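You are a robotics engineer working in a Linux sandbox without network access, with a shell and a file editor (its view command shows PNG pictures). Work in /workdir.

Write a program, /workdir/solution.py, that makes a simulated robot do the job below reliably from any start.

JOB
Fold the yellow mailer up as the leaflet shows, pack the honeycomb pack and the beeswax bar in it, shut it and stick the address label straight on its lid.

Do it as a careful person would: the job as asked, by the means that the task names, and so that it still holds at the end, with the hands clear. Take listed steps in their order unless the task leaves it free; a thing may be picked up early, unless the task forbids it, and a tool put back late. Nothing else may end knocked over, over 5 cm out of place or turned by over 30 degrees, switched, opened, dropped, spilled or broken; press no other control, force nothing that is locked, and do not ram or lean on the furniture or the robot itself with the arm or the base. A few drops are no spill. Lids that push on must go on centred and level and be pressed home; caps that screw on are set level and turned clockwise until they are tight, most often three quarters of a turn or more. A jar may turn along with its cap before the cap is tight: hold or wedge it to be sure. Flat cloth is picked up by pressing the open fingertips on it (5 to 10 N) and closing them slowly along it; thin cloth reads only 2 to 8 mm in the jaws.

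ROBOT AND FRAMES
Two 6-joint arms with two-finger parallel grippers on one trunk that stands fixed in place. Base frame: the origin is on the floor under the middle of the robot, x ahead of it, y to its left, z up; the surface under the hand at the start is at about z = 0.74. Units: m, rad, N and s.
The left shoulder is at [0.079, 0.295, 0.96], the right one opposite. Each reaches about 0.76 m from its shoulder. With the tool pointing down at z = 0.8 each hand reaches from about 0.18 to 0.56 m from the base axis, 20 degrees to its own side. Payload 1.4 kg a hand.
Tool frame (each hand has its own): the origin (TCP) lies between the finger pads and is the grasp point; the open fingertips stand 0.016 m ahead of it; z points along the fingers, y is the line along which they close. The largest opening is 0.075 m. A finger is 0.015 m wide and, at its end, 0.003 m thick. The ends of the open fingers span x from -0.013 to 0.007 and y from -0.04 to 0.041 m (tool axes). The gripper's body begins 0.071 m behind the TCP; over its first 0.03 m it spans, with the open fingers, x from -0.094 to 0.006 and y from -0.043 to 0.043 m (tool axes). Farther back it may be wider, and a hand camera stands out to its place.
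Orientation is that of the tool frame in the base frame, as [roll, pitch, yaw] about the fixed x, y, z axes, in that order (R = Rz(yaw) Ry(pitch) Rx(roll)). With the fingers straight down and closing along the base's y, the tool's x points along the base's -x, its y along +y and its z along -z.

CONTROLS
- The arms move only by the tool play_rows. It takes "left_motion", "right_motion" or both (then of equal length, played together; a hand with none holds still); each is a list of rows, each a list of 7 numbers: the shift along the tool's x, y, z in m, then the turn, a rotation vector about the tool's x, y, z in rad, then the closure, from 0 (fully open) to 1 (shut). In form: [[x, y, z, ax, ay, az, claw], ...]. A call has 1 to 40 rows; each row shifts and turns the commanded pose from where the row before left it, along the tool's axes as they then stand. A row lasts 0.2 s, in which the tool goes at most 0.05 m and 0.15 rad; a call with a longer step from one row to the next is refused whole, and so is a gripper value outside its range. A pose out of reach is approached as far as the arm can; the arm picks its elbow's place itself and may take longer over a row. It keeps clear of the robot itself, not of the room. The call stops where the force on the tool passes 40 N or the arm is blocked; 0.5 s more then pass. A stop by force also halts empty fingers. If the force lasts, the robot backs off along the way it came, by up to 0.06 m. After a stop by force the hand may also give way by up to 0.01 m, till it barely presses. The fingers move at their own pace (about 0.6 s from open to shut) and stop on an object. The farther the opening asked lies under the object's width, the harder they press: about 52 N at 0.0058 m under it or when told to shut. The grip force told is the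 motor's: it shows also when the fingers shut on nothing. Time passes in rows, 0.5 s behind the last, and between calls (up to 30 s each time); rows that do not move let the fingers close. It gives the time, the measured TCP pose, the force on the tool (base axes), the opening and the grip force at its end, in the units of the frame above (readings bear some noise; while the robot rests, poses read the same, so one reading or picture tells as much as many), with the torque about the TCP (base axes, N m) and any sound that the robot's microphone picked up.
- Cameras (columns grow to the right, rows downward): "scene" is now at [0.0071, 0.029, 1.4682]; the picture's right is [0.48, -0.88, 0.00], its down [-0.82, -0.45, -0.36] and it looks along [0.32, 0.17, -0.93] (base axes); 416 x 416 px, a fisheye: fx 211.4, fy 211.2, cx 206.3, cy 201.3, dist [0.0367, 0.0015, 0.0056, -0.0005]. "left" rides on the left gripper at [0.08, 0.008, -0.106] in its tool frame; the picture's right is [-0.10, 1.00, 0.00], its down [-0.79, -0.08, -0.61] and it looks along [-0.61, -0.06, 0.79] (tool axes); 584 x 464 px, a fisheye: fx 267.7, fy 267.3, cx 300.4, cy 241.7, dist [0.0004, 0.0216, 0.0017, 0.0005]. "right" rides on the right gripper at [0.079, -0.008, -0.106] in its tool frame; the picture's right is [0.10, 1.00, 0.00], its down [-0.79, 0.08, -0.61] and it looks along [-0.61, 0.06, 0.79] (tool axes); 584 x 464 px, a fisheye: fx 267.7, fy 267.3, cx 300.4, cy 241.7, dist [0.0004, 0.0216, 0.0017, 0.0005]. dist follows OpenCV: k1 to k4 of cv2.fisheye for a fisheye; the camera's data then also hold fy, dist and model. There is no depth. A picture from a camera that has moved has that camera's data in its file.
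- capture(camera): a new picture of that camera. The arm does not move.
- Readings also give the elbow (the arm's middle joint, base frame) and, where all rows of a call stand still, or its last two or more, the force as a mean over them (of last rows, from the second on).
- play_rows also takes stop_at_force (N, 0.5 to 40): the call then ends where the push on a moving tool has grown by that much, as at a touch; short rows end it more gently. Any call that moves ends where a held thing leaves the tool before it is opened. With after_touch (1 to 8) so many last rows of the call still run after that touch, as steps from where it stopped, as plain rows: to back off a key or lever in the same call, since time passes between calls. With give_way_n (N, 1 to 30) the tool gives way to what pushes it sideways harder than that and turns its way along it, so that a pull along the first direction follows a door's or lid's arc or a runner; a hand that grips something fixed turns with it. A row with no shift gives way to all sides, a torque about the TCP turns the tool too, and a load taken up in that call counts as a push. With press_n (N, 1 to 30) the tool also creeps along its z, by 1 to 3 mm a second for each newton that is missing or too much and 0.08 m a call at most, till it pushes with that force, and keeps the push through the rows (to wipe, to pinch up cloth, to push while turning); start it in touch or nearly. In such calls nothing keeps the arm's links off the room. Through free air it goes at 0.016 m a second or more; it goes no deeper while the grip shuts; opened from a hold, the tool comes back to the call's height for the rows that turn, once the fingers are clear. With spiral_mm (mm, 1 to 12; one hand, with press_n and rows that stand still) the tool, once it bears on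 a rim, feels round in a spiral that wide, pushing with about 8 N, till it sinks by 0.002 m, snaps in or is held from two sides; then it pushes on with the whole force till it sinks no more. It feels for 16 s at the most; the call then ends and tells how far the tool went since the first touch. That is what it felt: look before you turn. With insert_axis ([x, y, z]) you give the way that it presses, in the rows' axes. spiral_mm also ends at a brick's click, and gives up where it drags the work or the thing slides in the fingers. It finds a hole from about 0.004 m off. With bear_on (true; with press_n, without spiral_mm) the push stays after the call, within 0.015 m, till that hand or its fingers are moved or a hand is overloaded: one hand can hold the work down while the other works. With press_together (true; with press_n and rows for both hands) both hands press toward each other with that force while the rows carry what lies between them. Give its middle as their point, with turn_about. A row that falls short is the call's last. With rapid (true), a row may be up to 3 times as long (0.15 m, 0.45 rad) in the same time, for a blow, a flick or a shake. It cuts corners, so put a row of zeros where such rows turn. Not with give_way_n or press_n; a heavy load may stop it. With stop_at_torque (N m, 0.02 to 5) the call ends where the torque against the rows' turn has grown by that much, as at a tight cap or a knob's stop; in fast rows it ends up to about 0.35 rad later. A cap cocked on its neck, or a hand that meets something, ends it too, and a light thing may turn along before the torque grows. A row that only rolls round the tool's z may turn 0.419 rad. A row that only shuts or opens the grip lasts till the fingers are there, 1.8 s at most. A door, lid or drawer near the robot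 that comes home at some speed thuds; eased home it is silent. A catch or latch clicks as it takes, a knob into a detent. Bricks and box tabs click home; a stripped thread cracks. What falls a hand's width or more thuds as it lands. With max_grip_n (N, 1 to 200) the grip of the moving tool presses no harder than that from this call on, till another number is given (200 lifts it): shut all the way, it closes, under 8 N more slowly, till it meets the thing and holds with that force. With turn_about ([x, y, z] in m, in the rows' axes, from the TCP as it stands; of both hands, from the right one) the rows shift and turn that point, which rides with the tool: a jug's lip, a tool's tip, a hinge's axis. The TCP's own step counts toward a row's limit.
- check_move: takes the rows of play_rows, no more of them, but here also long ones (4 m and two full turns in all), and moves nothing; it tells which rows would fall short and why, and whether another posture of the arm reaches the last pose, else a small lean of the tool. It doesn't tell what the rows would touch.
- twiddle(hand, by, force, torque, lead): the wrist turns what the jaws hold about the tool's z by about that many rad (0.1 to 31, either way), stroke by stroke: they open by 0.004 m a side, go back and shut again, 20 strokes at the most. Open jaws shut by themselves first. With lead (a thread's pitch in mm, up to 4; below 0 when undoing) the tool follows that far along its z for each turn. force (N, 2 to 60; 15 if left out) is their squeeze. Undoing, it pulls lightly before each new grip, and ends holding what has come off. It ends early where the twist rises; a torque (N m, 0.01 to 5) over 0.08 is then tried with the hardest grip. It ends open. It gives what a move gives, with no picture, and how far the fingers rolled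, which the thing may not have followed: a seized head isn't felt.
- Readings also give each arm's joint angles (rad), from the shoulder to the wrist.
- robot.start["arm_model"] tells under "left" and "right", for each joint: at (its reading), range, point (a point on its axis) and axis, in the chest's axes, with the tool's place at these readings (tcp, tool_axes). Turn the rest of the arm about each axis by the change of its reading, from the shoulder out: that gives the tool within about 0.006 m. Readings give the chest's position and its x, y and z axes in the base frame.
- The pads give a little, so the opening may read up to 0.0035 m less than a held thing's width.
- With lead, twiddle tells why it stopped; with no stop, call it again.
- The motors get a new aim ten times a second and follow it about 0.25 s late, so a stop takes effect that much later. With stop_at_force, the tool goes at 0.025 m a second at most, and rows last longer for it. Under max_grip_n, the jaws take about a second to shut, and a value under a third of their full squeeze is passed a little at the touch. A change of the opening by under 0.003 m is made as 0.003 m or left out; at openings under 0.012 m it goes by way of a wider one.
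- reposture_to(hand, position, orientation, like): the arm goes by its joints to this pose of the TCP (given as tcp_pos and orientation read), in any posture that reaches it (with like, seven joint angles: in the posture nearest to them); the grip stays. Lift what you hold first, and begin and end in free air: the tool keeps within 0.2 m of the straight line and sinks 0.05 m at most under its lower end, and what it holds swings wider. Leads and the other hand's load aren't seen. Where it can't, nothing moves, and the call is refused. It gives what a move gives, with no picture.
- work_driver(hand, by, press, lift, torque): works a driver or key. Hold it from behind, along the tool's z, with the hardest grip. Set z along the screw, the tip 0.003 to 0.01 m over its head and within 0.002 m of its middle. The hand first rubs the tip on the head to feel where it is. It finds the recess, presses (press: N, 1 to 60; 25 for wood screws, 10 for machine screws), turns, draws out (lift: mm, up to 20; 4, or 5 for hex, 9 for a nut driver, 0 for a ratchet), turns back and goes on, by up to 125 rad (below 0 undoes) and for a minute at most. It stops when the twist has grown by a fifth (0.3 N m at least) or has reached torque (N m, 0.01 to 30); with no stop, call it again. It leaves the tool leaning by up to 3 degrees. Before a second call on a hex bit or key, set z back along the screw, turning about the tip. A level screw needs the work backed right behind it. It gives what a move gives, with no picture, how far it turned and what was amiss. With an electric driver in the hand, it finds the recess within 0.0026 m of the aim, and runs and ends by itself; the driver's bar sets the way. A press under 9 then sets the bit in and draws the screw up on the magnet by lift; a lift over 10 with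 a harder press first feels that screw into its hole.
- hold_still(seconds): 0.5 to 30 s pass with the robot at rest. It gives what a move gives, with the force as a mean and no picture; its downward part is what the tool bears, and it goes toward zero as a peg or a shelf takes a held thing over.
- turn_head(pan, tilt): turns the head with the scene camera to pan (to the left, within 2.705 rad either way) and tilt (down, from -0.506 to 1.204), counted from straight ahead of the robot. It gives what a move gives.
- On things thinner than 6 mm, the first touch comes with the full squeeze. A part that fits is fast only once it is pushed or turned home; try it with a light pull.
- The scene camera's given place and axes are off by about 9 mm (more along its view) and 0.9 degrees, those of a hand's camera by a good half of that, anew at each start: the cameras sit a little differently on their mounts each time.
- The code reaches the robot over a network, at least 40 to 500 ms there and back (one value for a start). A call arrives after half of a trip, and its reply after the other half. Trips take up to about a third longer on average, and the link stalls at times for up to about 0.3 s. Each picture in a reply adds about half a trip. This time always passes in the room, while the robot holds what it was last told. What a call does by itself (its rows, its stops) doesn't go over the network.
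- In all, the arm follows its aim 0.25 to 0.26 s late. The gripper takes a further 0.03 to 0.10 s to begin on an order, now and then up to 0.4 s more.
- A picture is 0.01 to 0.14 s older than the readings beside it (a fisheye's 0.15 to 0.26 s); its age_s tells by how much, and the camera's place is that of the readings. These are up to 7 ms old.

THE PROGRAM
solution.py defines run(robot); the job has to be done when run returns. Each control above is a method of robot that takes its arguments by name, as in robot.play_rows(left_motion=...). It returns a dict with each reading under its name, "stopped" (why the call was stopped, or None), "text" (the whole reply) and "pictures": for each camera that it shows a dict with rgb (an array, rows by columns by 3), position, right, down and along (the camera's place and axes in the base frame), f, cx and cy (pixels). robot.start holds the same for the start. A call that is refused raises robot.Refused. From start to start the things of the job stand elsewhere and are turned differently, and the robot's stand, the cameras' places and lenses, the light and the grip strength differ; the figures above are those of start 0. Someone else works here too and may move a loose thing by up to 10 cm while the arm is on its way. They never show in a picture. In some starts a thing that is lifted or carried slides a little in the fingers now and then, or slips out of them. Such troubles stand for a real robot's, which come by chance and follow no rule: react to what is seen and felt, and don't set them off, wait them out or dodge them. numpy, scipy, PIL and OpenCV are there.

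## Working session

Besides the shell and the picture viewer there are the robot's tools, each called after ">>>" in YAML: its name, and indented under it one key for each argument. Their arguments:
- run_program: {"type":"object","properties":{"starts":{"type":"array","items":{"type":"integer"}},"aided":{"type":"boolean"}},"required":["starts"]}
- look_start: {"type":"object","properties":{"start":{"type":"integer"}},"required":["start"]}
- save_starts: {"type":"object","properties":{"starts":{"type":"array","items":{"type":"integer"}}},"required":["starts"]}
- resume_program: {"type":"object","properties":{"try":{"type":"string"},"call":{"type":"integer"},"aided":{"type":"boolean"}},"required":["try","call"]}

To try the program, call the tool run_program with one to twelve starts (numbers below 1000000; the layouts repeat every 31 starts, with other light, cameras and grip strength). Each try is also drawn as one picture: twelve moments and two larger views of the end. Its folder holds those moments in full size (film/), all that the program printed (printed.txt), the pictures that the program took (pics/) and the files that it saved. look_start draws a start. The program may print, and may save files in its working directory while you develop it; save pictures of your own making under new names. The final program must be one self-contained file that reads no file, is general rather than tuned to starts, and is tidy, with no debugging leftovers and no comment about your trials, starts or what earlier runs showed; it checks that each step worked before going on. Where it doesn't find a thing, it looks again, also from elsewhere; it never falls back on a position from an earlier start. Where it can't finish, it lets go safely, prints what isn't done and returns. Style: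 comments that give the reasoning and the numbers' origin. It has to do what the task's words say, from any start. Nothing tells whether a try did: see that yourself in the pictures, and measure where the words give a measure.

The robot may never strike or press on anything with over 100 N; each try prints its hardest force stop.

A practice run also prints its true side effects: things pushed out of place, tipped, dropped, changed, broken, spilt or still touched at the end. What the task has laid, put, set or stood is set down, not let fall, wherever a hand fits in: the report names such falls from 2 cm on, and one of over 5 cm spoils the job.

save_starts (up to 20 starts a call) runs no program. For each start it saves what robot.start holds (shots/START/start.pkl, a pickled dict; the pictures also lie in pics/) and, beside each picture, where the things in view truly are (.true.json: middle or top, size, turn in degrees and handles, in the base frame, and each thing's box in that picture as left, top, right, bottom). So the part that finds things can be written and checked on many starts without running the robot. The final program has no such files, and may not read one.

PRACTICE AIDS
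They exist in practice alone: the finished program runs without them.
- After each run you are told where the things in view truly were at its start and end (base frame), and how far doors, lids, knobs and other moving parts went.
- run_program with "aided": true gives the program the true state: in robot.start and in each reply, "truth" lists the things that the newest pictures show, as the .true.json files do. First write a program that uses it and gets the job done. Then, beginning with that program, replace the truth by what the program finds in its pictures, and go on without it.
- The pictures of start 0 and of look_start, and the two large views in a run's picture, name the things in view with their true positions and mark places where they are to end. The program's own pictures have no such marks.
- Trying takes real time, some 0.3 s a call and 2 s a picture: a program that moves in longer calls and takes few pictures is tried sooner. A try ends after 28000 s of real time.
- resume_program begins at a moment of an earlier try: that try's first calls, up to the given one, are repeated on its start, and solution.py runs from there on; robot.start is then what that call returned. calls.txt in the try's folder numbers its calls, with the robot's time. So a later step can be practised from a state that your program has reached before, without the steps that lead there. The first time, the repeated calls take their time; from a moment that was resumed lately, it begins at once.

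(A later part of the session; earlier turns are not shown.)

```bash
cd /workdir/dev; sed -n 255,545p p_job.py
```

```text
    def crack(self, hand, arc, length, top, push):
        """A flat panel leaves no gap for a finger. Its edge is lifted by friction, which sets the crease by about 10
        degrees. Gives the table's height as the finger has felt it."""
        arm, start = self.arms[hand], arc(0, length + 8)
        self.travel(hand, start.but(UP * 0.025))
        for deep in (0.0035, 0.005, 0.0065):
            self.rig.go(hand, start.but(UP * 0.02), start.but(UP * 0.012), step=0.006)
            level = self.touch(hand, start)
            # the finger stays on the table while the push grows, or it would ride over the edge
            self.against(hand, start.but(level - UP * deep),
                         *[arc(0, length - 1, push).but(level - UP * deep * part) for part in (1, 0.85, 0.7, 0.55)])
            self.show("pushed", hand, OTHER[hand])  # dev
            # The edge is only 2.6 mm high and the fingertip creeps up it for as long as it lifts, so the lift is quick.
            # In three rows it holds from a push of 4 N on; in seven it would need twice that.
            self.against(hand, arc(0, length - 1, push).but(level),
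                         *[arc(a, length - 1, push).but(level + UP * (0.001 + a / 12000))
                           for a in np.linspace(0, top, 4)[1:]])
            self.show("cracked", hand)  # dev
            # with no edge to bear on, the push carries the finger on sideways, by 2.5 mm or more for each newton
            level_push = arm.aim.push * [1, 1, 0]
            slipped = (arm.where() - arm.aim.p) @ level_push > 0.0012 * level_push @ level_push
            self.against(hand, arc(top, length + 7).but(level), arc(top / 2, length + 9).but(level))
            if not slipped:
                break
        return level

    def over_fold(self, hand, name, arc, radius, angle, drive=0, force=None):
        """The finger, once under a panel, takes it over the top and lets it come back. If it is to bear down with some
        force at the end, each newton that is missing there stands for 1.2 degrees that are missing."""
        path = [arc(a, radius, 0, np.clip(32 - a / 5, 10, 20), 30, drive) for a in np.linspace(60, angle, 9)]
        self.against(hand, arc(48, radius - 1, 1, 20, 30, drive), *path, step=0.012)
        self.show("folded", hand)  # dev
        if force and self.arms[hand].force[2] < force:
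            self.against(hand, arc(angle + min(1.2 * (force - self.arms[hand].force[2]), 9), radius, 0, 10, 30, drive),
                         rest=1)
            self.show("farther", hand)  # dev
        self.rig.wait(SETTLE)
        self.against(hand, *[arc(a, radius + 2) for a in np.linspace(angle - 10, 70, 5)], step=0.02)
        self.rig.go(hand, self.arms[hand].aim.but(UP * 0.03))
        self.box.angles[name] = 90

    def back_ear(self, side):
        """Crack the ear's crease, get a finger under the ear and fold it over, while the other hand pins the floor."""
        self.bring()
        # the finger works 12 mm short of the ear's end, which leaves room for the errors of the readings
        s, name, length, radius, angle = SIGN[side], side + " back ear", 53.8, 42, 157
        marks = [(0, length + 7, 0, 20), (45, radius, 0, 20), (90, radius), (130, radius), (angle, radius)]
        arc, level = self.swing(side, name, (s * 94.7, 82), -Y, 10, marks), np.zeros(3)
        self.hold(OTHER[side], [(-s * 55, 25), (-s * 70, 30)], [arc(*mark) for mark in marks],
                  [{name: a} for a in np.linspace(0, angle, 16)])
        if self.box.angles[name] == 0:
            # an upright blade meets the edge with its whole end, which grips best
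            level = self.crack(side, self.swing(side, name, (s * 94.7, 82), -Y, 0, [(0, length + 9), (42, length)]),
                               length, 42, 9)
        else:
            self.travel(side, arc(0, length + 12, 0, 20).but(UP * 0.03))
        self.rig.go(side, arc(0, length + 5, 0, 20).but(level + UP * 0.002), step=0.008, rest=1)
        self.against(side, *[arc(a, length - 4 - a / 4, 3.5, 20).but(level + UP * 0.002)
                             for a in range(0, 37, 6)], step=0.01)
        self.show("raised", side)  # dev
        self.over_fold(side, name, arc, radius, angle)

    def crack_side(self, side):
        """The finger takes the inner wall's edge between its two tabs. A push of over 9 N would buckle the innermost
        crease first; that would then take all of the roll, and the tabs would stay short of the floor."""
        s, marks = SIGN[side], [(0, 70), (60, 61)]
        if self.box.angles[side + " top"] == 0:
            arc = self.swing(side, side + " inner", (s * 157, -7), -Y, 0, marks)
            self.hold(OTHER[side], [(-s * 20, 0), (-s * 40, 0)], [arc(*mark) for mark in marks])
            self.crack(side, arc, 61, 60, 8.6)
            self.rig.go(side, self.arms[side].aim.but(UP * 0.02))
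            self.box.angles[side + " top"] = 10
            self.show("let", side)  # dev
            self.look()

    def on_ear(self, side, back, pitch, opening):
        """The hand astride a back ear that is folded in, with the back wall at some angle."""
        name = side + " back ear"
        p = self.box.on(name, (SIGN[side] * 130.7, 93, 0), {"back": back, name: 90})[0]
        return Aim(p, self.box.R @ tool(X, -Y, 0, pitch), claw(opening))

    def least_pitch(self, side):
        """The least pitch with which a hand reaches its back ear."""
        room = self.room(side, beside=[], but=PANELS)
        return room.best(range(0, 31, 3), lambda pitch: [self.on_ear(side, self.box.angles["back"], pitch, 30)])

    def crack_front(self):
        """The front wall's crease is too stiff for a lift by friction. So the left hand pins the wall to the table,
        and the right hand swings all the rest of the blank up by an ear."""
        pitch, angle = self.least_pitch("right"), 42
        hinge, turn = lambda: self.box.p(0, -59, CARD / 2), lambda a: rot(self.box.R @ X * np.radians(a))
        tipped = lambda *angles: [self.on_ear("right", 0, pitch, 0).turned(hinge(), turn(a))
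                                  for a in np.linspace(*angles)]
        self.hold("left", [(-15, -81)], tipped(0, angle, 3),
                  [(placed(FACES["floor"], self.box) - hinge()) @ turn(angle + 5).T + hinge()])
        self.pinch("right", self.on_ear("right", 0, pitch, 30))
        pin = self.arms["left"].aim.but(push=np.zeros(3))
        self.rig.go("right", *tipped(0, angle, 13), step=0.012, rest=12)
        self.show("tipped", "left", "right")  # dev
        # the pin goes before the blank is laid back, or the crease would be bent flat again
        self.rig.go("right", *tipped(angle, 20, 4), step=0.02)
        self.rig.go("left", pin, pin.but(UP * 0.035))
        self.rig.go("right", *tipped(20, 0, 4), step=0.015)
        self.box.angles["front"] = 20
        self.let_go("right")
        self.look()

    def front(self):
        """Crack the front wall's crease, get a finger under the wall and fold it over."""
        self.bring()
        if self.box.angles["front"] == 0:
            self.crack_front()
            self.bring()
        radius, angle = 45.5, 152
        marks = [(0, 64, 0, 25, 50), (0, radius, 0, 25, 50), (45, radius, 0, 20),
                 (90, radius), (130, radius), (angle, radius)]
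        arc = self.swing("left", "front", (-62, -59), -X, 18, marks)
        self.hold("right", [(40, 22), (60, 22)], [arc(*mark) for mark in marks],
                  [{"front": a} for a in np.linspace(0, angle, 16)])
        self.travel("left", arc(*marks[0]).but(UP * 0.029))
        self.rig.go("left", arc(*marks[0]).but(UP * 0.004), step=0.01)
        self.against("left", arc(0, radius + 2, 1, 25, 50).but(UP * 0.004), step=0.008)
        self.against("left", *[arc(a, radius, 3, 25 - a / 8, 50 - a / 2, min(a / 5, 3)).but(UP * 0.003)
                               for a in range(0, 37, 6)], step=0.01)
        self.show("raised", "left")  # dev
        # The crease yields at about 180 N mm, which is 4 N at the finger. Near the end the
        # ears meet the floor, and 16 N take the wall to 142 degrees; it then rests at 85.
        # With less, the ears would stand too high for the sides to be rolled over them.
        self.over_fold("left", "front", arc, radius, angle, 4, 16)

    def front_ear(self, side):
        """The ear stands in the air, so the hand pinches it and turns it with the wrist. The wall is held a little
        short of upright, which keeps the ear's lower edge off the floor."""
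        self.bring()
        s, name, last = SIGN[side], side + " front ear", 156

        def aim(angle, opening=0):
            p, R = self.box.on(name, (s * 130.7, -96, 0), {"front": 87, name: angle})
            x, z = R[:, 0] * -s, R[:, 1]
            return Aim(p, np.c_[x, cross(z, x), z], claw(opening))

        # the wrist's range may not reach back to the ear's angle; the closing jaws then turn the ear the first bit
        now = self.box.angles[name] - 3
        astride = lambda angle: aim(angle, 45).but(p=aim(now).p)
        first = self.room(side, beside=[], but=[name, "front"]).best(np.arange(now, now + 43, 3),
                                                                     lambda angle: [astride(angle)])
        work = [astride(first)] + [aim(angle, 15) for angle in np.linspace(30, last, 13)]
        self.hold(OTHER[side], [(-s * 40, 22), (-s * 60, 22)], work, [{name: 45}, {name: 90}])
        self.pinch(side, astride(first), shut=aim(first))
        for angles in ((first, 90), (90, last)):
            self.rig.go(side, *[aim(angle) for angle in np.linspace(*angles, 7)], step=0.01, turn=0.14)
            self.show("ear", side)  # dev
            self.check_pinch(side)
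            self.box.angles[name] = sprung(angles[1])
        self.rig.wait(SETTLE)
        self.rig.go(side, *[aim(angle) for angle in np.linspace(last, 90, 6)], step=0.015, turn=0.14)
        self.box.angles[name] = 90
        self.let_go(side, 0.03)

    # ---- the side walls

    def raise_back(self):
        """A pinch is rigid and the wrist tilts only so far,
        so the hands take turns at the ears. The right one ends holding."""
        box, rest = self.box, 90 - self.box.angles["back"]
        # each turn takes a hand from its least pitch to 52 degrees at the most
        turns = 1
        if rest >= 52 - self.least_pitch("right"):
            turns = max(2, int(np.ceil(rest / (52 - max(map(self.least_pitch, HANDS))))))
        turn, side = rest / turns, HANDS[turns % 2]
        # the blade's sloping edge must stay off the lid
        first = max(47 - turn, *map(self.least_pitch, HANDS[-turns:]))
        for _ in range(turns):
            back = box.angles["back"]
            self.pinch(side, self.on_ear(side, back, first, 30))
            self.stow(OTHER[side])
            self.rig.go(side, *[self.on_ear(side, back + b, first + b, 0).but(push=-UP * 5)
                                for b in np.linspace(0, turn, 9)], step=0.012)
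            box.angles["back"] = back + turn
            self.show("up", side)  # dev
            self.check_pinch(side)
            side = OTHER[side]
        # An ear may slide in the fingers.
        # A wall that stays short would hold the ears too high for the side to be rolled over them.
        if self.glance(self.eyes.view()) and self.seeming["back"] < 87:
            hinge, aim = self.box.p(0, 59, CARD / 2), self.arms["right"].aim
            # after 11 degrees more, the hand's body would be down at the table
            more = np.radians(np.linspace(0, min(90 - self.seeming["back"], 11), 4))
            self.rig.go("right", *[aim.turned(hinge, rot(self.box.R @ X * b)) for b in more], step=0.008)
            self.show("topped", "right")  # dev

    def roll(self, side):
        """Curl a side's three panels up and over the ears,
        and squeeze them till the tabs click into the floor's slots."""
        s, arm, holder, clicks = SIGN[side], self.arms[side], self.arms[OTHER[side]], self.rig.clicks
        # the other hand, which pinches the far side, presses the box down and twists so as to press this side down too
        self.rig.go(OTHER[side], holder.aim.but(R=rot(self.box.R @ Y * s * 0.06) @ holder.aim.R, push=-UP * 10), rest=1)
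        self.show("bear", OTHER[side])  # dev
        self.glance(self.eyes.view())
        held, inward = holder.where(), self.box.R @ (-s * X)

        def aim(x, z, lean, opening, push=0):
            # the box goes along with the soft hand that holds it; its first 3 mm spring back at once
            drift = (holder.where() - held) * [1, 1, 0]
            drift *= 1.3 * max(1 - 0.003 / (np.linalg.norm(drift) + 1e-9), 0)
            R = self.box.R @ tool(-s * X, -Y, lean, 30)
            return Aim(self.box.p(s * x, -14, z) + drift, R, claw(opening),
                       fingertip(R, inward, opening), inward * push)

        if self.box.angles[side + " outer"]:
            self.travel(side, aim(110, 118, 45, 75))
            parts = [RECURL[:2], RECURL[2:] + CURL[10:]]
        else:
            self.travel(side, aim(232, 34, 35, 0))
            self.rig.go(side, aim(229, 14, 35, 0), step=0.008)
            # the edge stands only 6 to 10 mm high, so the fingertips skim the table;
            # their lowest corner is 1.7 mm under the aim
            level = self.touch(side, aim(229, 1.7, 35, 0))
            self.rig.go(side, aim(228, 3, 35, 0).but(level), aim(212, 3, 35, 0, 2).but(level), step=0.008)
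            self.show("under", side)  # dev
            parts = [CURL[:3], CURL[3:7], CURL[7:]]
        for part in parts:
            self.rig.go(side, *[aim(*at) for at in part], step=0.008)
            self.show(str(part[-1][:2]), side, OTHER[side])  # dev
        for z, grip, force in ((10, 7, 18), (8, 9, 20), (16, 14, 25)):
            # only a pinch low down brings the tabs over the slots; three layers of card then read under 10.5 mm
            self.rig.go(side, aim(76, z + 1, 0, 26), aim(94.5, z, 0, 0), step=0.004, rest=3, max_grip_n=200)
            self.show("shut", side)  # dev
            if 0.005 < arm.width < 0.0105 and not self.spoil(side):  # dev
            #final if 0.005 < arm.width < 0.0105:
                # a light grip lets the fingers slide, and they wipe the inner wall down into the slots
                self.rig.go(side, aim(94.5, z, 0, 0), rest=2, max_grip_n=grip)
                # if they jam instead, the force stops the call, and the next round takes a new grip
                with contextlib.suppress(Upset):
                    self.rig.go(side, aim(94.5, 4, 0, 0).but(push=arm.aim.R[:, 2] * force), step=0.004, rest=2)
                self.show("wiped", side)  # dev
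                self.rig.go(side, aim(94.5, 6, 0, 0))
            if self.rig.clicks >= clicks + 2 or arm.width < 0.005:
                break
        state = LOCKED if self.rig.clicks > clicks else FLAT if arm.width < 0.005 else LOOSE
        self.box.angles.update(chain(side, *state))
        self.rig.go(side, aim(82, 7, 0, 25), rest=2, max_grip_n=200)
        self.rig.go(side, aim(82, 75, 0, 25), rest=1)

    def left_wall(self):
        """The back wall would spring back, so it is held till the left side has locked its ear in."""
        # once this side has been rolled and has sprung open, too little lies flat for two fingertips
        if self.box.angles["left outer"]:
            self.force_slide()  # dev
            self.slide("flat")
        else:
            self.bring()
        self.crack_side("left")
        self.raise_back()
        self.roll("left")

    def on_wall(self, box):
        """The left hand astride the left wall if that is locked, else astride the front wall."""
        if self.box.angles["left inner"] < 90:
            return Aim(box.p(-15, -56, 42), box.R @ tool(Y, -X, 5, 10), claw(35))
        return Aim(box.p(-94.5, -20, 34), box.R @ tool(X, -Y, 0, 30), claw(35))

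    def slide(self, station="lid", metres=0.025, degrees=6):
        """Unless the box is that near a station, pinch a wall and slide it there."""
        goal = self.stations[station]
        if not near(self.box, goal, metres, degrees):
            self.pinch("left", self.on_wall(self.box), 0.045)
            self.rig.go("left", self.on_wall(goal).but(claw=1), step=0.012, turn=0.05, rest=1)
            self.box = self.box.at(goal.x, goal.y, goal.yaw)
            self.show("carried", "left")  # dev
            self.look()

    def right_wall(self):
        """The hand needs more room for this than for the flat work,
        so the box may first have to get away from the feeder."""
        self.slide("roll", 0.012, 3)
        self.crack_side("right")
        self.pinch("left", self.on_wall(self.box), 0.045)
        self.roll("right")

    def seat(self):
        """The tabs click 1 mm before they are all the way in. The fingers' straight ends, set across a rim, press it
        level. The hand leans away from the lid, or its wrist would come down on the tuck flap."""
        self.slide()
        for hand, s in SIGN.items():
            turns = [self.box.R @ tool(Y, s * X, lean, pitch) for pitch in (0, 5, 10) for lean in (15, 20)]
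            aim = self.room(hand).best((Aim(self.box.p(s * 92, -4, 61), R, 1) for R in turns),
                                       lambda aim: [aim.but(UP * 0.015)])
            self.travel(hand, aim.but(UP * 0.015))
            self.confirm()
            self.press(hand, aim, 18)
```

```bash
cd /workdir/dev; sed -n 545,830p p_job.py
```

```text
            self.press(hand, aim, 18)
            self.stow(hand)

    # ---- the goods

    def grips(self, thing, opening):
        """Ways to hold a thing across its width, by pitch and by the side the camera is on."""
        return {(pitch, way): Aim(thing.p(0, 0, 7), rz(thing.yaw) @ tool(Y, way * X, 0, pitch),
                                  claw(opening), TIP + [0.006, 0, 0])
                for pitch in range(0, 41, 8) for way in (1, -1)}

    def nudge(self, name, goal):
        """Draw a thing that no grip reaches toward a goal, with a fingertip on its top."""
        thing = self.things[name]
        top, wanted = thing.p(0, 0, thing.size[2]), thing.at(goal.x, goal.y, 0).p(0, 0, thing.size[2])
        end = wanted
        if thing.base == TABLE:
            free = np.minimum(self.table.clearance([self.box, *self.besides(name)]), self.table.inside)
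            cramped = lambda p: max(0.05 - look_up(free, np.linspace(top, p, 8)[3:]).min(), 0)
            end = min((top + rz(turn) @ X * far for turn in range(0, 360, 15) for far in (0.05, 0.08, 0.11)),
                      key=lambda p: np.linalg.norm(p - wanted) + 5 * cramped(p))
        paths = self.pressing("left", [top + UP * 0.025, top, end, end + UP * 0.025])
        over, start, stop, off = self.room("left", but=[name]).best(paths)
        self.travel("left", over)
        self.press("left", start, 5)
        push = 5 * (SLIDING * unit(end - top) - UP)
        self.rig.go("left", start.but(push=push), stop.but(push=push), stop.but(push=-UP * 5), stop, off, step=0.012)
        self.things[name] = thing.at(*end[:2], thing.yaw)
        self.show("nudged", "left")  # dev

    def over(self, thing):
        """How high a thing is carried at its place: just off the table, or clear of the box's rim."""
        return UP * (0.015 if thing.base == TABLE else 0.072)

    def pair(self, name, start, goal, least=0.3):
        """The kinds of grip that take a thing from a start and put it level at a goal,
        or None if no two have that much room."""
        takes, puts = self.grips(start, 75), self.grips(goal, start.size[1] + 10)
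        with contextlib.suppress(Upset):
            return self.room("left", but=[name]).best(
                ((a, b) for a in takes for b in puts if a[0] == b[0]),
                lambda pair: [takes[pair[0]], puts[pair[1]], takes[pair[0]].but(UP * 0.045),
                              puts[pair[1]].but(self.over(goal))], least)

    def take(self, name, grip):
        """Pick a thing up. 25 N hold it well and do not crush it."""
        arm, thing = self.arms["left"], self.things[name]
        print("grip", grip)  # dev
        # a last look from just above, since the thing may have been moved meanwhile
        self.travel("left", self.grips(thing, 75)[grip].but(UP * 0.03 + self.over(thing)), rest=1)
        seen = self.spot(self.eyes.view("left"), name, 0.04) if thing.base == TABLE else thing
        if seen is None or not near(seen, thing, 0.02, 15, 180):
            raise Upset(f"the {name} is not where it was")
        seen.yaw = thing.yaw + (seen.yaw - thing.yaw + 90) % 180 - 90
        take = self.grips(seen, 75)[grip]
        self.rig.go("left", take.but(UP * 0.04), take, step=0.012, rest=1)
        self.rig.go("left", take.but(claw=1), rest=5, max_grip_n=25)
        self.show("taken", "left")  # dev
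        if not 12 < arm.width * 1000 < THINGS[name][0][1] + 3:
            self.rig.go("left", take, take, take, take.but(UP * 0.045), step=0.015, max_grip_n=200)
            raise Upset(f"the fingers have missed the {name}")
        arm.load, self.origins["left"] = (seen.points() - take.tip()) @ take.R + TIP, arm.aim
        del self.things[name]
        self.rig.go("left", arm.aim.but(self.over(thing)), step=0.012)

    def put(self, name, goal, grip):
        """Set the carried thing down. The jaws open by only 11 mm, since the box leaves little room."""
        arm = self.arms["left"]
        put = self.grips(goal, min(arm.width * 1000 + 11, 75))[grip]

        def check():
            self.show("carrying", "left")  # dev
            if arm.width < 0.012:
                arm.load = Arm.load
                raise Upset(f"the {name} has slipped out of the fingers")

        check()
        self.travel("left", put.but(self.over(goal), claw=1))
        self.confirm()
        check()
        self.rig.go("left", put.but(UP * 0.012, claw=1), step=0.015)
        self.rig.go("left", put.but(claw=1), step=0.005, rest=1)
        arm.load, self.things[name] = Arm.load, goal
        self.show("down", "left")  # dev
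        self.rig.go("left", put, rest=2, max_grip_n=200)
        self.rig.go("left", put.but(UP * 0.015 + self.over(goal)), step=0.015)

    def shift(self, name, goal, good):
        """Take a thing to goal() till its place is good.
        If no grip suits both places, it is set down at a third on the way."""
        spare = grips = None
        for _ in range(10):
            thing = self.things.get(name)
            if thing and good(thing):
                return
            try:
                if thing:
                    spare, grips = None, self.pair(name, thing, goal())
                    if not grips:
                        # it will lie some millimetres off that place, so the place should have room to spare
                        spares = [place for place in self.asides(name, distance(fill(self.box.bodies())))
                                  if not near(place, thing, 0.02, 10, 180)]
                        spare = next((place for least in (0.7, 0.3)
                                      for place in spares if self.pair(name, place, goal(), least)), spares[0])
                        grips = self.pair(name, thing, spare)
                    if grips:
                        self.take(name, grips[0])
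                    else:
                        self.nudge(name, spare if thing.base == TABLE else goal())
                if grips:
                    self.put(name, spare or goal(), grips[1])
            except Upset as upset:
                print("Trying again:", upset)
            view = self.look()
            if not len(self.arms["left"].load):
                self.find(name, view)
        raise Unfinished(f"the {name} could not be moved")

    def pack(self):
        """The goods lie side by side, lengthwise from front to back. The pack goes first, to the far side."""
        slot = lambda name, x: Thing(*self.box.p(x, 4, 0)[:2], self.box.yaw + 90, THINGS[name][0], FLOOR)

        def good(thing, alone=False):
            # clear of where the wings and the tuck flap come down;
            # the first thing has to leave one half of the floor free
            x, y, _ = np.transpose([self.box.local(p) for p in thing.bodies()[0]])
            central = min(x.max(), -x.min()) > 10
            return thing.base == FLOOR and np.abs(x).max() < 84 and y.min() > -53 and not (alone and central)

        self.shift("pack", partial(slot, "pack", 29), partial(good, alone=True))
        self.attempt(self.slide)
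        self.shift("bar", partial(slot, "bar", -40 * np.sign(self.box.local(self.things["pack"].p(0, 0, 0))[0])), good)
        for name in GOODS:
            del self.things[name]

    # ---- the lid

    def on_lid(self, side, x, y, z, opening):
        """The hand comes from its own side, with the blades' sloping edges about upright,
        astride the plane of the upright lid."""
        return Aim(self.box.p(SIGN[side] * x, y, z), self.box.R @ tool(Y, SIGN[side] * X, 0, 50),
                   claw(opening), TIP - [0.006, 0, 0])

    def wing(self, side):
        """The front finger goes round the wing's crease;
        the other then lies behind the lid, and the jaws finish the fold."""
        self.slide()
        box, s, holder = self.box, SIGN[side], OTHER[side]

        def aim(angle, force=0.0, reach=35):
            c, n = np.cos(np.radians(angle)), np.sin(np.radians(angle))
            y = 59 - reach * n - CARD / 2
            opening = min(55, 59 + CARD / 2 - y + (167 - angle) / 3.5)
            push = box.R @ [-s * n, -c, 0] * force
            return self.on_lid(side, 87 + reach * c, y + opening / 2, 136, opening).but(push=push)

        def both(*path):
            # the hand that pinches the lid's top takes up the push and its moment
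            grip = self.arms[holder].aim
            back = [grip.but(push=-aim.push, twist=cross(aim.push, aim.p - grip.p)) for aim in path]
            self.rig.move({side: path, holder: back}, step=0.008)
            self.show("wing", side)  # dev

        # just under the lid's top, so that the finger passes well over a wing that is folded already
        self.pinch(holder, self.on_lid(holder, 48, 59, 165, 40), 0.075)
        self.travel(side, aim(-16, 0, 75))
        self.rig.go(side, aim(-35, 0, 43), step=0.015)
        both(aim(-12, 1.5), *[aim(angle, 3) for angle in (8, 35, 65, 95, 120, 140)], aim(155, 2), aim(167, 0, 34))
        # if friction has kept the finger near the crease, the jaws have to shut farther for the same angle
        if s * box.local(self.arms[side].where())[0] > 61:
            both(aim(172.5, 0, 34))
        self.rig.wait(4)
        both(aim(150, 0, 31), aim(125, 0, 30), aim(100, 0, 30), aim(60, 0, 33), aim(30, 0, 60))
        box.angles[side + " wing"] = 90
        self.let_go(holder, 0.075)

    def wings(self):
        """A wing that is short of a right angle would land on the rim, so one that looks so is folded again."""
        for side in HANDS[::-1] * 3:
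            name = side + " wing"
            if self.seeming[name] < 89.5:
                self.attempt(partial(self.wing, side), *[{name: angle} for angle in (90, 45, 20, 0)])

    def hold_rim(self):
        """The right hand bears on the middle of its wall,
        which loads both corners and so keeps the box from turning."""
        arm, R = self.arms["right"], self.box.R @ tool(-X, -Y, 30, 10)
        for k in range(self.first_rim(), 2 * len(self.rims)):  # dev
        #final for k in range(2 * len(self.rims)):
            rim = Aim(self.box.p(self.rims[0], 5, 60), R, 1, corner(R))
            self.travel("right", rim.but(UP * 0.015))
            self.confirm()
            level = self.touch("right", rim)
            # The rim's top holds the fingertip up by about 6 mm; at its edges it is less, and the fingertip runs
            # sideways. Friction in the joints can blur that, so in a second round each place is tried under load.
            if k >= len(self.rims) or arm.where()[2] - arm.aim.p[2] > (0.002 if abs(self.astray()) < 3.5 else 0.005):
                self.bear("right", rim.but(level), 18)
                if self.held():
                    return
            else:
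                self.miss_rim()
            self.rig.go("right", arm.aim.but(push=np.zeros(3)), rim.but(UP * 0.015), step=0.01)
        raise Upset("the right hand does not find the box's rim")

    def astray(self):
        """How far outward the right fingertip has run from its aim, in mm. A leaning one runs 1 mm inward by itself."""
        return self.box.local(self.arms["right"].where())[0] - self.rims[0] + 1

    def miss_rim(self):
        """The rim is only 9 mm wide. A fingertip that has slid off it tells on which side its middle lies."""
        way, missed = np.sign(self.astray()) * (abs(self.astray()) > 3), self.rims[0]
        self.rims = sorted(self.rims[1:], key=lambda x: (x - missed) * way > 0) + [missed]

    def held(self):
        """Whether the right hand still bears on the rim; without it, the left hand would push the whole box away."""
        if self.arms["right"].force[2] > 9 and abs(self.astray()) < 12:
            return True
        self.miss_rim()
        return False

    def tuck(self):
        """Fold the tuck flap as far as the wrist turns, so that a fingertip can later rest on it."""
        self.slide()
        box, grip = self.box, self.on_lid("left", 45, 59, 205, 40)
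        turned = lambda angle: grip.but(claw=1).turned(box.p(0, 59, 174), rot(box.R @ X * np.radians(angle)))
        self.hold_rim()
        last = self.room("left", but=["tuck"]).best(range(86, 59, -2), lambda angle: [turned(angle)])
        self.pinch("left", grip, 0.04)
        self.rig.go("left", *[turned(angle) for angle in np.linspace(0, last, 10)], step=0.012)
        self.show(f"tuck {last}", "left")  # dev
        self.check_pinch("left")
        self.rig.wait(4)
        self.most["tuck"], box.angles["tuck"] = last + 3, sprung(last + 3)
        self.rig.go("left", *[turned(angle) for angle in np.linspace(last, box.angles["tuck"], 5)], step=0.015)
        self.let_go("left", 0.04)

    def on_tuck(self, place, lid, tuck, off=0.0):
        """The front finger of the open hand on the tuck flap's outside, with the force that holds both creases there.
        place: where along the flap, and the hand's pitch."""
        box, (x, pitch) = self.box, place
        R, angles, moments, levers = box.R @ tool(Y, -X, 15, pitch), {"lid": lid, "tuck": tuck}, [], []
        p = box.on("tuck", (x, 231.7 + 39, -CARD / 2 - off), angles)[0]
        # a crease is a spring from its rest to the farthest that it has been folded,
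        # and yields there at about 1 N mm a mm
        for name, strength in (("lid", 0.175), ("tuck", 0.16)):
            most = max(self.most[name], angles[name], 13)
            moments.append(strength * max(angles[name] - sprung(most), 0) / (most - sprung(most)))
            levers.append(cross(box.R @ X, p - box.on(name, (x, PANELS[name][1][1], 0), angles)[0]))
        push = np.linalg.lstsq(levers, moments, rcond=None)[0] * (off == 0)
        return Aim(p, R, claw(72), fingertip(R, box.R @ -Y, 72), push)

    def on_top(self, place, lid, radius, opening, force=0.0, off=0.0, lean=3):
        """The back finger on the lid's top."""
        p, axes = self.box.on("lid", (place[0], 117 + radius, -CARD / 2 - off), {"lid": lid})
        R = self.box.R @ tool(Y, -X, lean, place[1])
        return Aim(p, R, claw(opening), fingertip(R, self.box.R @ Y, opening), axes[:, 2] * force)

    def resting(self):
        """Where the lid and the tuck flap stand when nothing holds them."""
        return sprung(self.most["lid"]), sprung(self.most["tuck"])

    def felt(self):
        """The flap's angle, as told by how near to the lid's crease the fingertip on it is (law of cosines)."""
        span = np.linalg.norm((self.box.local(self.arms["left"].where()) - [0, 59, 59.3])[1:])
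        return np.degrees(np.arccos(np.clip((span ** 2 - 114.7 ** 2 - 39 ** 2) / (2 * 114.7 * 39), -1, 1))) + 1

    def lead(self, place, *stages, until=180):
        """The fingertip sticks to the flap by friction, so its place sets both creases,
        as long as neither is eased. The arm is soft, so after each stage the aims are
        shifted by what the hand has missed. It ends early at a flap's angle (until)."""
        arm, back, bias = self.arms["left"], self.box.R @ Y, 0.0
        self.rig.go("left", self.on_tuck(place, *self.resting(), 12), rest=1)
        for stage in ([(*self.resting(), 1), *stages[0]], *stages[1:]):
            aims = [self.on_tuck(place, *angles) for angles in stage]
            self.rig.go("left", *[aim.but(back * bias) for aim in aims], step=0.008)
            self.show(f"lead {stage[-1]} {bias * 1000:.0f} felt {self.felt():.0f}", "left", "right")  # dev
            self.most = {name: max(self.most[name], angle) for name, angle in zip(("lid", "tuck"), stage[-1])}
            if self.felt() >= until:
                return
            # with no flap to bear on, the push carries the finger on
            missed = (aims[-1].p - arm.where()) @ back
            if missed + bias < -0.014 or not self.held():
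                self.leave_tuck(place)
                raise Upset("a finger has slipped off the box")
            bias = np.clip(bias + 0.6 * missed, -0.02, 0.02)
```

```bash
cd /workdir/dev; cat p_work.py
```

```text
# ======== What all steps need

OTHER = {"left": "right", "right": "left"}
# the front edge of the robot's trunk, on which the arms stand
TRUNK = skin(block((0.1, 0.14), (-0.4, 0.4), (0.85, 0.9)), 0.015)
# Of each thing: its size in mm, the height it lies at,
# its kind of colour, and the side of the table where the search begins.
THINGS = {"feeder": ((120, 112, 76), TABLE, "dark", -0.3), "label": ((50, 80, 0.2), TABLE + 0.0755, "white", -0.3),
          "bar": ((75, 32, 20), TABLE, "yellow", 0.3), "pack": ((84, 57, 27), TABLE, "pale", 0.3)}
GOODS = ("pack", "bar")
FLOOR = TABLE + CARD / 1000


def gap(points, tree):
    """The least distance between two sets of points, up to 4 cm."""
    return min(tree.query(points, distance_upper_bound=0.04)[0].min(), 0.04)


def near(a, b, metres, degrees, symmetry=360):
    """Whether two poses lie within some distance and angle of each other."""
    turn = (a.yaw - b.yaw + symmetry / 2) % symmetry - symmetry / 2
    return np.hypot(a.x - b.x, a.y - b.y) < metres and abs(turn) < degrees


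class Room:
    """How much room a hand has, as a part of what it needs:
    38 mm to the robot, 10 mm to card and things, 15 mm over the table."""

    def __init__(self, arm, hard, soft):
        self.arm = arm
        self.hard, self.soft = cKDTree(np.vstack([TRUNK] + hard)), cKDTree(np.vstack([TRUNK] + soft))

    def at(self, q, claw, aim=None):
        """At an aim, unlike on the way to it, the fingers' ends may come down to the table."""
        points, pose = self.arm.shape(q, claw), self.arm.aim_at(q, claw)
        low = points[np.linalg.norm(points - pose.p, axis=1) > 0.06, 2] if aim else points[:, 2]
        # The robot stops short of an order that takes a hand too near its trunk's edge. It goes by the pose as
        # ordered, which for a hard push lies 20 mm beyond the true one.
        p, R = self.arm.order(q, aim or pose)
        ordered = (points - pose.p) @ pose.R @ R.T + p + R @ TIP
        ahead = ordered[(ordered[:, 2] < 0.89) & (np.abs(ordered[:, 1]) < 0.43), 0].min(initial=1) - self.arm.limit
        return min(gap(points, self.hard) / 0.038, gap(points, self.soft) / 0.01,
                   (low.min() - TABLE) / 0.015, ahead / 0.012)

    def best(self, choices, aims=lambda choice: choice, least=-1.0):
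        """The first of the choices whose aims are all in reach and have room, else the one that has most."""
        best = (least, None)
        for choice in choices:
            room = 1.0
            for aim in aims(choice):
                q = self.arm.posture(aim)
                room = min(room, least if q is None else self.at(q, aim.claw, aim))
                if room <= best[0]:
                    break
            if room > best[0]:
                best = (room, choice)
            if room >= 1:
                break
        if best[0] < 0.8: print("tight", self.arm.name, round(best[0], 2))  # dev
        if best[1] is None:
            raise Upset(f"the {self.arm.name} hand does not reach there")
        return best[1]


class Worker:
    """What all steps need: moving through free air, pressing, pinching, and knowing where things are."""

    def __init__(self, robot):
        self.rig = Rig(robot)
        self.arms = self.rig.arms
        self.eyes = Eyes(self.rig)
        # only the middle of the first search: the blank is looked for within 35 cm of it, turned any way
        self.box = Box(0.45, 0, 0)
        # at the last look: the angles that fitted best,
        # and the part of its silhouette that the mailer left unfilled, in square cm
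        self.seeming, self.misfit = {}, 0.0
        self.things = {}
        # where each hand took up what it carries
        self.origins = {}
        self.table = None

    def room(self, hand, folds=(), beside=None, but=()):
        """The room left by the things and the card (but for those named), by the card in further states (folds),
        and by the other hand at some aims (beside)."""
        other = self.arms[OTHER[hand]]
        beside = [other.aim] if beside is None else beside
        soft = [fold if isinstance(fold, np.ndarray) else self.box.standing(fold, but) for fold in (None, *folds)]
        soft += [thing.points() for name, thing in self.things.items() if name not in but]
        soft += [self.table.wall] if self.table else []
        return Room(self.arms[hand], [other.sweep(beside)] if beside else [], soft)

    def travel(self, hand, goal, rest=0):
        """Go through free air. Lines between postures stay in reach;
        detours lead over the top or round by the shoulder."""
        arm, room, out = self.arms[hand], self.room(hand), -SIGN[hand]
        start = arm.aim
        posture = lambda aim, q=arm.q_home: arm.solve(aim.tip(), aim.R, q)[0]
        first, last = arm.q_goal, posture(goal)
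        enough = min(1, room.at(first, start.claw) * 0.9, room.at(last, goal.claw) * 0.9)
        lifts = np.array([(0, 0, 0), (0, 0, 0.06), (0, 0, 0.13),
                          (-0.05, out * 0.06, 0.08), (0, out * 0.12, 0.1), (0, 0, 0.22)])
        outs = [posture(start.but(lift), first) for lift in lifts]
        ins = [posture(goal.but(lift), last) for lift in lifts]
        middles = [[]] + [[posture(Aim([0.33, out * 0.33, TABLE + z], DOWN, 0))] for z in (0.16, 0.26)]
        routes = [[first, a] + middle + [b, last] for a in outs for b in ins for middle in middles]
        known = {}

        def leg(a, b):
            if (id(a), id(b)) not in known:
                postures = np.linspace(a, b, int(np.abs(b - a).max() / 0.05) + 2)
                known[id(a), id(b)] = min(room.at(q, start.claw if a is first else goal.claw) for q in postures)
            return known[id(a), id(b)]

        best = (-np.inf, None)
        for route in sorted(routes, key=lambda route: np.linalg.norm(np.diff(route, axis=0), axis=1).sum()):
            least = np.inf
            for a, b in zip(route, route[1:]):
                least = min(least, leg(a, b))
                if least <= best[0]:
                    break
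            else:
                best = (least, route)
                if least >= enough:
                    break
        if best[0] < enough: print("tight travel", hand, round(best[0], 2), round(enough, 2))  # dev
        # the steps stay a little under a row's limits, so that the arm keeps to the route
        path = []
        for a, b in zip(best[1], best[1][1:]):
            p, q = arm.aim_at(a, 0), arm.aim_at(b, 0)
            rows = max(np.linalg.norm(q.p - p.p) / 0.04,
                       np.linalg.norm(rotvec(p.R.T @ q.R)) / 0.125, np.abs(b - a).max() / 0.15)
            path += [arm.aim_at(q, start.claw if a is first else goal.claw)
                     for q in np.linspace(a, b, int(np.ceil(rows - 0.02)) + 1)[1:]]
        self.rig.go(hand, *path, goal, step=0.049, turn=0.148, rest=rest)
        # In free air the hand rests within 6 mm of its aim. If it does not, the rows start from another pose than is
        # thought, which would put all later ones off.
        print("lag", round(np.linalg.norm(arm.where() - goal.p) * 1000, 1))  # dev
        if np.linalg.norm(arm.where() - goal.p) > 0.009:
            print("Trying to sync", hand)  # dev
            self.rig.anchor(hand)
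            self.rig.go(hand, goal, rest=rest)

    def touch(self, hand, aim):
        """Come down on something, and give the shift from the aim to its true height.
        The calibration leaves up to 5 mm of doubt about that. The arm yields 0.7 mm
        to a newton, and the hand another 0.2 mm, which the readings do not show."""
        arm = self.arms[hand]
        self.rig.go(hand, aim.but(UP * 0.004), aim.but(-UP * 0.004), step=0.004, rest=1)
        # in free air the reading stays within 4 N and the hand within 4 mm of its aim
        if arm.force[2] < 7 and arm.where()[2] - arm.aim.p[2] < 0.0055:
            self.rig.go(hand, aim.but(-UP * 0.008), rest=1)
        self.show("touch", hand)  # dev
        return UP * (arm.where()[2] - aim.p[2] + 0.0002 * arm.force[2])

    def press(self, hand, aim, force):
        """Touch first, then bear on: a fingertip that is loaded in the air runs sideways."""
        self.bear(hand, aim.but(self.touch(hand, aim)), force)

    def bear(self, hand, aim, force):
        """Push down on what the fingertip touches."""
        arm = self.arms[hand]
        self.rig.go(hand, aim.but(-UP * 0.0002 * force, push=-UP * force), rest=1)
        self.show("press", hand)  # dev
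        # a hand that leans bends more than is allowed for
        if arm.force[2] < 0.9 * force:
            self.rig.go(hand, arm.aim.but(push=-UP * min(2.1 * force - arm.force[2], 1.5 * force)), rest=1)
            self.show("more", hand)  # dev

    def pressing(self, hand, points):
        """Ways to press on some points with the lowest corner of the shut fingertips, upright hands first."""
        turns = [tool(rz(yaw) @ Y, rz(yaw) @ -X, lean, pitch)
                 for yaw in sorted(range(-120, 121, 20), key=lambda yaw: abs(yaw - 10 * SIGN[hand]))
                 for pitch in (0, 15, 30, 42) for lean in (0, -15, 15, -30, 30, -42, 42)]
        return [[Aim(p, R, 1, corner(R)) for p in points]
                for R in sorted(turns, key=lambda R: round(R[2, 2], 3)) if R[2, 2] < -0.63]

    def pinch(self, hand, aim, depth=0.03, shut=None):
        """Come along the fingers, and shut them on card."""
        self.travel(hand, aim.but(-aim.R[:, 2] * depth))
        self.confirm()
        self.rig.go(hand, aim, step=0.015, max_grip_n=200)
        self.rig.go(hand, shut or aim.but(claw=1), rest=1)
        self.show("pinched", hand)  # dev
        self.check_pinch(hand)

    def check_pinch(self, hand):
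        # card of 2.6 mm reads 1.3 to 2.5 mm, since the pads give
        if self.arms[hand].width < 0.0007:
            raise Upset(f"the {hand} hand has no card between its fingers")

    def let_go(self, hand, depth=0.045):
        """Open the jaws a little, and back off along the fingers."""
        aim = self.arms[hand].aim
        aim = aim.but(claw=min(aim.claw, claw(25)), push=np.zeros(3), twist=np.zeros(3))
        self.rig.go(hand, aim, rest=2, max_grip_n=200)
        self.rig.go(hand, aim.but(-aim.R[:, 2] * depth), step=0.02)

    def stow(self, *hands):
        """Let go of the card, and take the hands out of the scene camera's view of the table."""
        for hand in hands or HANDS:
            with contextlib.suppress(Upset):
                self.withdraw(hand)
            # a hand that has met something on the way backs off from there and looks for another way
            if hand in self.rig.blocked:
                self.withdraw(hand)

    def withdraw(self, hand):
        """End a pinch or a push, and go to the side of the trunk."""
        arm, aside = self.arms[hand], Aim([0.22, -SIGN[hand] * 0.52, 0.97], rz(-SIGN[hand] * 40) @ DOWN, 1)
        blocked = hand in self.rig.blocked
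        self.rig.blocked.discard(hand)
        if (blocked or arm.aim.claw == 1) and arm.width > 0.0007 and not len(arm.load):
            self.let_go(hand)
        elif blocked or arm.aim.push.any():
            slack = arm.aim.but(push=np.zeros(3))
            self.rig.go(hand, slack, slack.but(-slack.R[:, 2] * 0.01 + UP * 0.015))
        if not np.allclose(arm.aim.p, aside.p, atol=0.03):
            self.travel(hand, aside)

    def give_up(self):
        """Take back what is carried, let go, and get out of the way."""
        for hand, arm in self.arms.items():
            with contextlib.suppress(Upset, self.rig.robot.Refused):
                if len(arm.load):
                    self.travel(hand, self.origins[hand].but(UP * 0.02))
                    self.rig.go(hand, self.origins[hand], step=0.005, rest=1)
                    arm.load = Arm.load
                    self.rig.go(hand, arm.aim.but(claw=0), arm.aim.but(UP * 0.05, claw=0), step=0.01, max_grip_n=200)
                self.stow(hand)

    def views(self):
        """Pictures of the table to search in: straight ahead, then with the head turned other ways."""
        self.stow()
        yield self.eyes.view()
        for pan, tilt in ((0.5, 1.1), (-0.5, 1.1), (0, 0.9)):
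            self.rig.robot.turn_head(pan=pan, tilt=tilt)
            self.rig.wait(0.5)
            view = self.eyes.view()
            self.rig.robot.turn_head(pan=0, tilt=1.2)
            yield view

    def locate(self, view, box, *wider):
        """The mailer in a picture: where it was, or else in ever wider searches (metres, degrees). Gives it, the part
        of its outline that was found, and the creases' angles as they seem."""
        loose = {name: 8 for name, angle in box.angles.items() if angle}
        best, found = view.refine(box, "yellow", loose)
        for reach, turn in ((0.13, 35), *wider):
            other, better = view.refine(view.match(box, "yellow", reach, range(-turn, turn + 1, 5))[0],
                                        "yellow", loose, (8, 5, 3, 2))
            if better > 1.2 * found:
                best, found = other, better
            if found > 0.7:
                break
        return box.at(best.x, best.y, best.yaw), found, best.angles

    def glance(self, view, others=(), wider=()):
        """Find the mailer, folded as is thought unless one of some other states fills its silhouette better by 5 square
        cm. Tells whether it was seen."""
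        fits = [self.locate(view, self.box.at(self.box.x, self.box.y, self.box.yaw, **state), *wider)
                for state in ({}, *others)]
        gains = [view.agreement(box) + 5 * (k == 0) for k, (box, *_) in enumerate(fits)]
        box, found, seeming = fits[np.argmax(gains)]
        self.seen(view, box, found, gains)  # dev
        if found > 0.35:
            self.box, self.seeming, self.misfit = box, seeming, view.misses(box)
        return found > 0.35

    def look(self, *others):
        """Find the mailer and whatever else has been moved. Gives the picture."""
        for view in self.views():
            # the folded box looks much the same from behind, so only the flat blank is tried all the way round
            if self.glance(view, others, [(0.35, 80 if self.box.angles["back"] else 180)]):
                gone = [name for name, thing in self.things.items()
                        if thing.base == FLOOR or thing.base == TABLE and view.misses(thing) > 4]
                for name in gone + ["label"] * ("feeder" in gone and "label" in self.things):
                    self.find(name, view)
                return view
        raise Unfinished("the mailer was not found")

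    def moved(self):
        """The mailer may have been moved while a hand was on its way; the table then shows where card should be."""
        return self.eyes.view().misses(self.box) > self.misfit + 4

    def confirm(self):
        if self.moved():
            raise Upset("the mailer is not where it was")

    def besides(self, name):
        return [thing for other, thing in self.things.items() if other != name]

    def likeliest(self, name, rough, match):
        """The best match, and its score, of a thing at a rough place. One of the goods that has fallen may lie on its
        side, but that has to show clearly."""
        length, width, height = THINGS[name][0]
        lying = lambda *size: match(Thing(rough.x, rough.y, rough.yaw, size, rough.base))
        flat = lying(length, width, height)
        tipped = lying(length, height, width) if name in GOODS else flat
        self.likelies(name, flat, tipped)  # dev
        return tipped if tipped[1] > flat[1] + 0.06 else flat

    def spot(self, view, name, reach):
        """A thing's place in one picture, or None."""
        size, base, kind, side = THINGS[name]
        known = name != "label" and grown(view.covers(self.box, *self.besides(name)), 0.004)
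        last = self.things.get(name, Thing(0.45, side, 0, size, base))
        rough, _ = view.match(Thing(last.x, last.y, last.yaw, last.size, base if name in GOODS else last.base),
                              kind, reach, range(0, 180, 10), known)
        # the silhouette changes with the place, so it is drawn anew where the thing was found
        thing, score = self.likeliest(name, rough, lambda thing: view.match(thing, kind, 0.04, range(-8, 9, 4), known))
        thing, found = view.refine(thing, kind, radii=(5, 3, 2) if view.source[0] == "scene" else (12, 7, 4, 2))
        self.spotted(view, name, thing, score, found)  # dev
        # a thing in plain view scores 0.55 to 0.95, one that is partly hidden less
        return thing if score > 0.42 and found > 0.25 else None

    def boxed(self, view, name):
        """The place of one of the goods inside the open box, or None."""
        box = self.box
        if name in GOODS and box.angles["right inner"]:
            opening = fill([view.shadow(placed(block((-86, 86), (-53, 53), [58]), box))])
            blind = ~opening | grown(view.covers(*self.besides(name)), 0.004)
            thing, score = self.likeliest(name, Thing(box.x, box.y, box.yaw, None, FLOOR),
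                                          lambda thing: view.match(thing, "bright", 0.08, range(0, 180, 5), blind, 0))
            self.spotted(view, name, thing, score, -1)  # dev
            # the smooth shading of an empty floor scores up to 0.3, a sharp outline about 0.5
            return thing if score > 0.38 else None

    def find(self, name, view=None):
        """Search the box and the table for a thing, in new pictures too if need be."""
        for view in itertools.chain([view] if view else [], self.views()):
            thing = self.boxed(view, name) or self.spot(view, name, 0.4)
            if thing:
                self.things[name] = thing
                return thing
        raise Unfinished(f"the {name} was not found")

    def viewpoints(self, hand, count):
        """Postures of many kinds from which a hand's camera sees the
        blank in the half of its picture that the fingers leave free."""
        arm, room, middle, chosen = self.arms[hand], self.room(hand), self.box.p(*PIVOT), []
        out = np.degrees(np.arctan2(*(middle - arm.point[0])[1::-1]))
        for turn, lean, pitch, back in qmc.Halton(4, seed=len(self.eyes.sights)).random(300):
            R = rz(out + 160 * turn - 80) @ tool(Y, -X, 70 * lean - 35, 45 * pitch)
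            aim = Aim(middle - R @ (unit([-0.35, 0, 1]) * (0.22 + 0.11 * back) + [0.08, 0, -0.122]), R, 1)
            q = arm.posture(aim)
            if q is not None and aim.p[2] > TABLE + 0.07 and room.at(q, 1) >= 1:
                chosen.append((q, aim))
                if len(chosen) == count:
                    break
        while chosen:
            chosen.sort(key=lambda choice: np.abs(choice[0] - arm.q_goal).max())
            yield chosen.pop(0)[1]

    def calibrate(self, count):
        """The readings are some degrees off. The blank's known outline, seen from many postures, tells by how much."""
        eyes, todo, view = self.eyes, list(HANDS), self.look()
        eyes.blanks.append(self.box)
        eyes.sight(view)
        for _ in range(5):
            hand, before, first = todo[0], self.box, len(eyes.sights)
            for aim in self.viewpoints(hand, count):
                self.travel(hand, aim, rest=1)
                eyes.sight(eyes.view(hand))
            view = self.look()
            # the pictures count only if the blank has lain still meanwhile
            if near(before, self.box, 0.004, 1) and len(eyes.sights) >= first + count // 2:
                todo.pop(0)
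            else:
                del eyes.sights[first:]
                eyes.blanks.append(self.box)
            eyes.sight(view)
            if not todo:
                eyes.calibrate()
                for arm in self.arms.values():
                    arm.aim = arm.aim_at(arm.q_goal, arm.aim.claw)
                self.box = eyes.blanks[-1]
                return
        raise Unfinished("the hands' cameras did not see the blank well")
```

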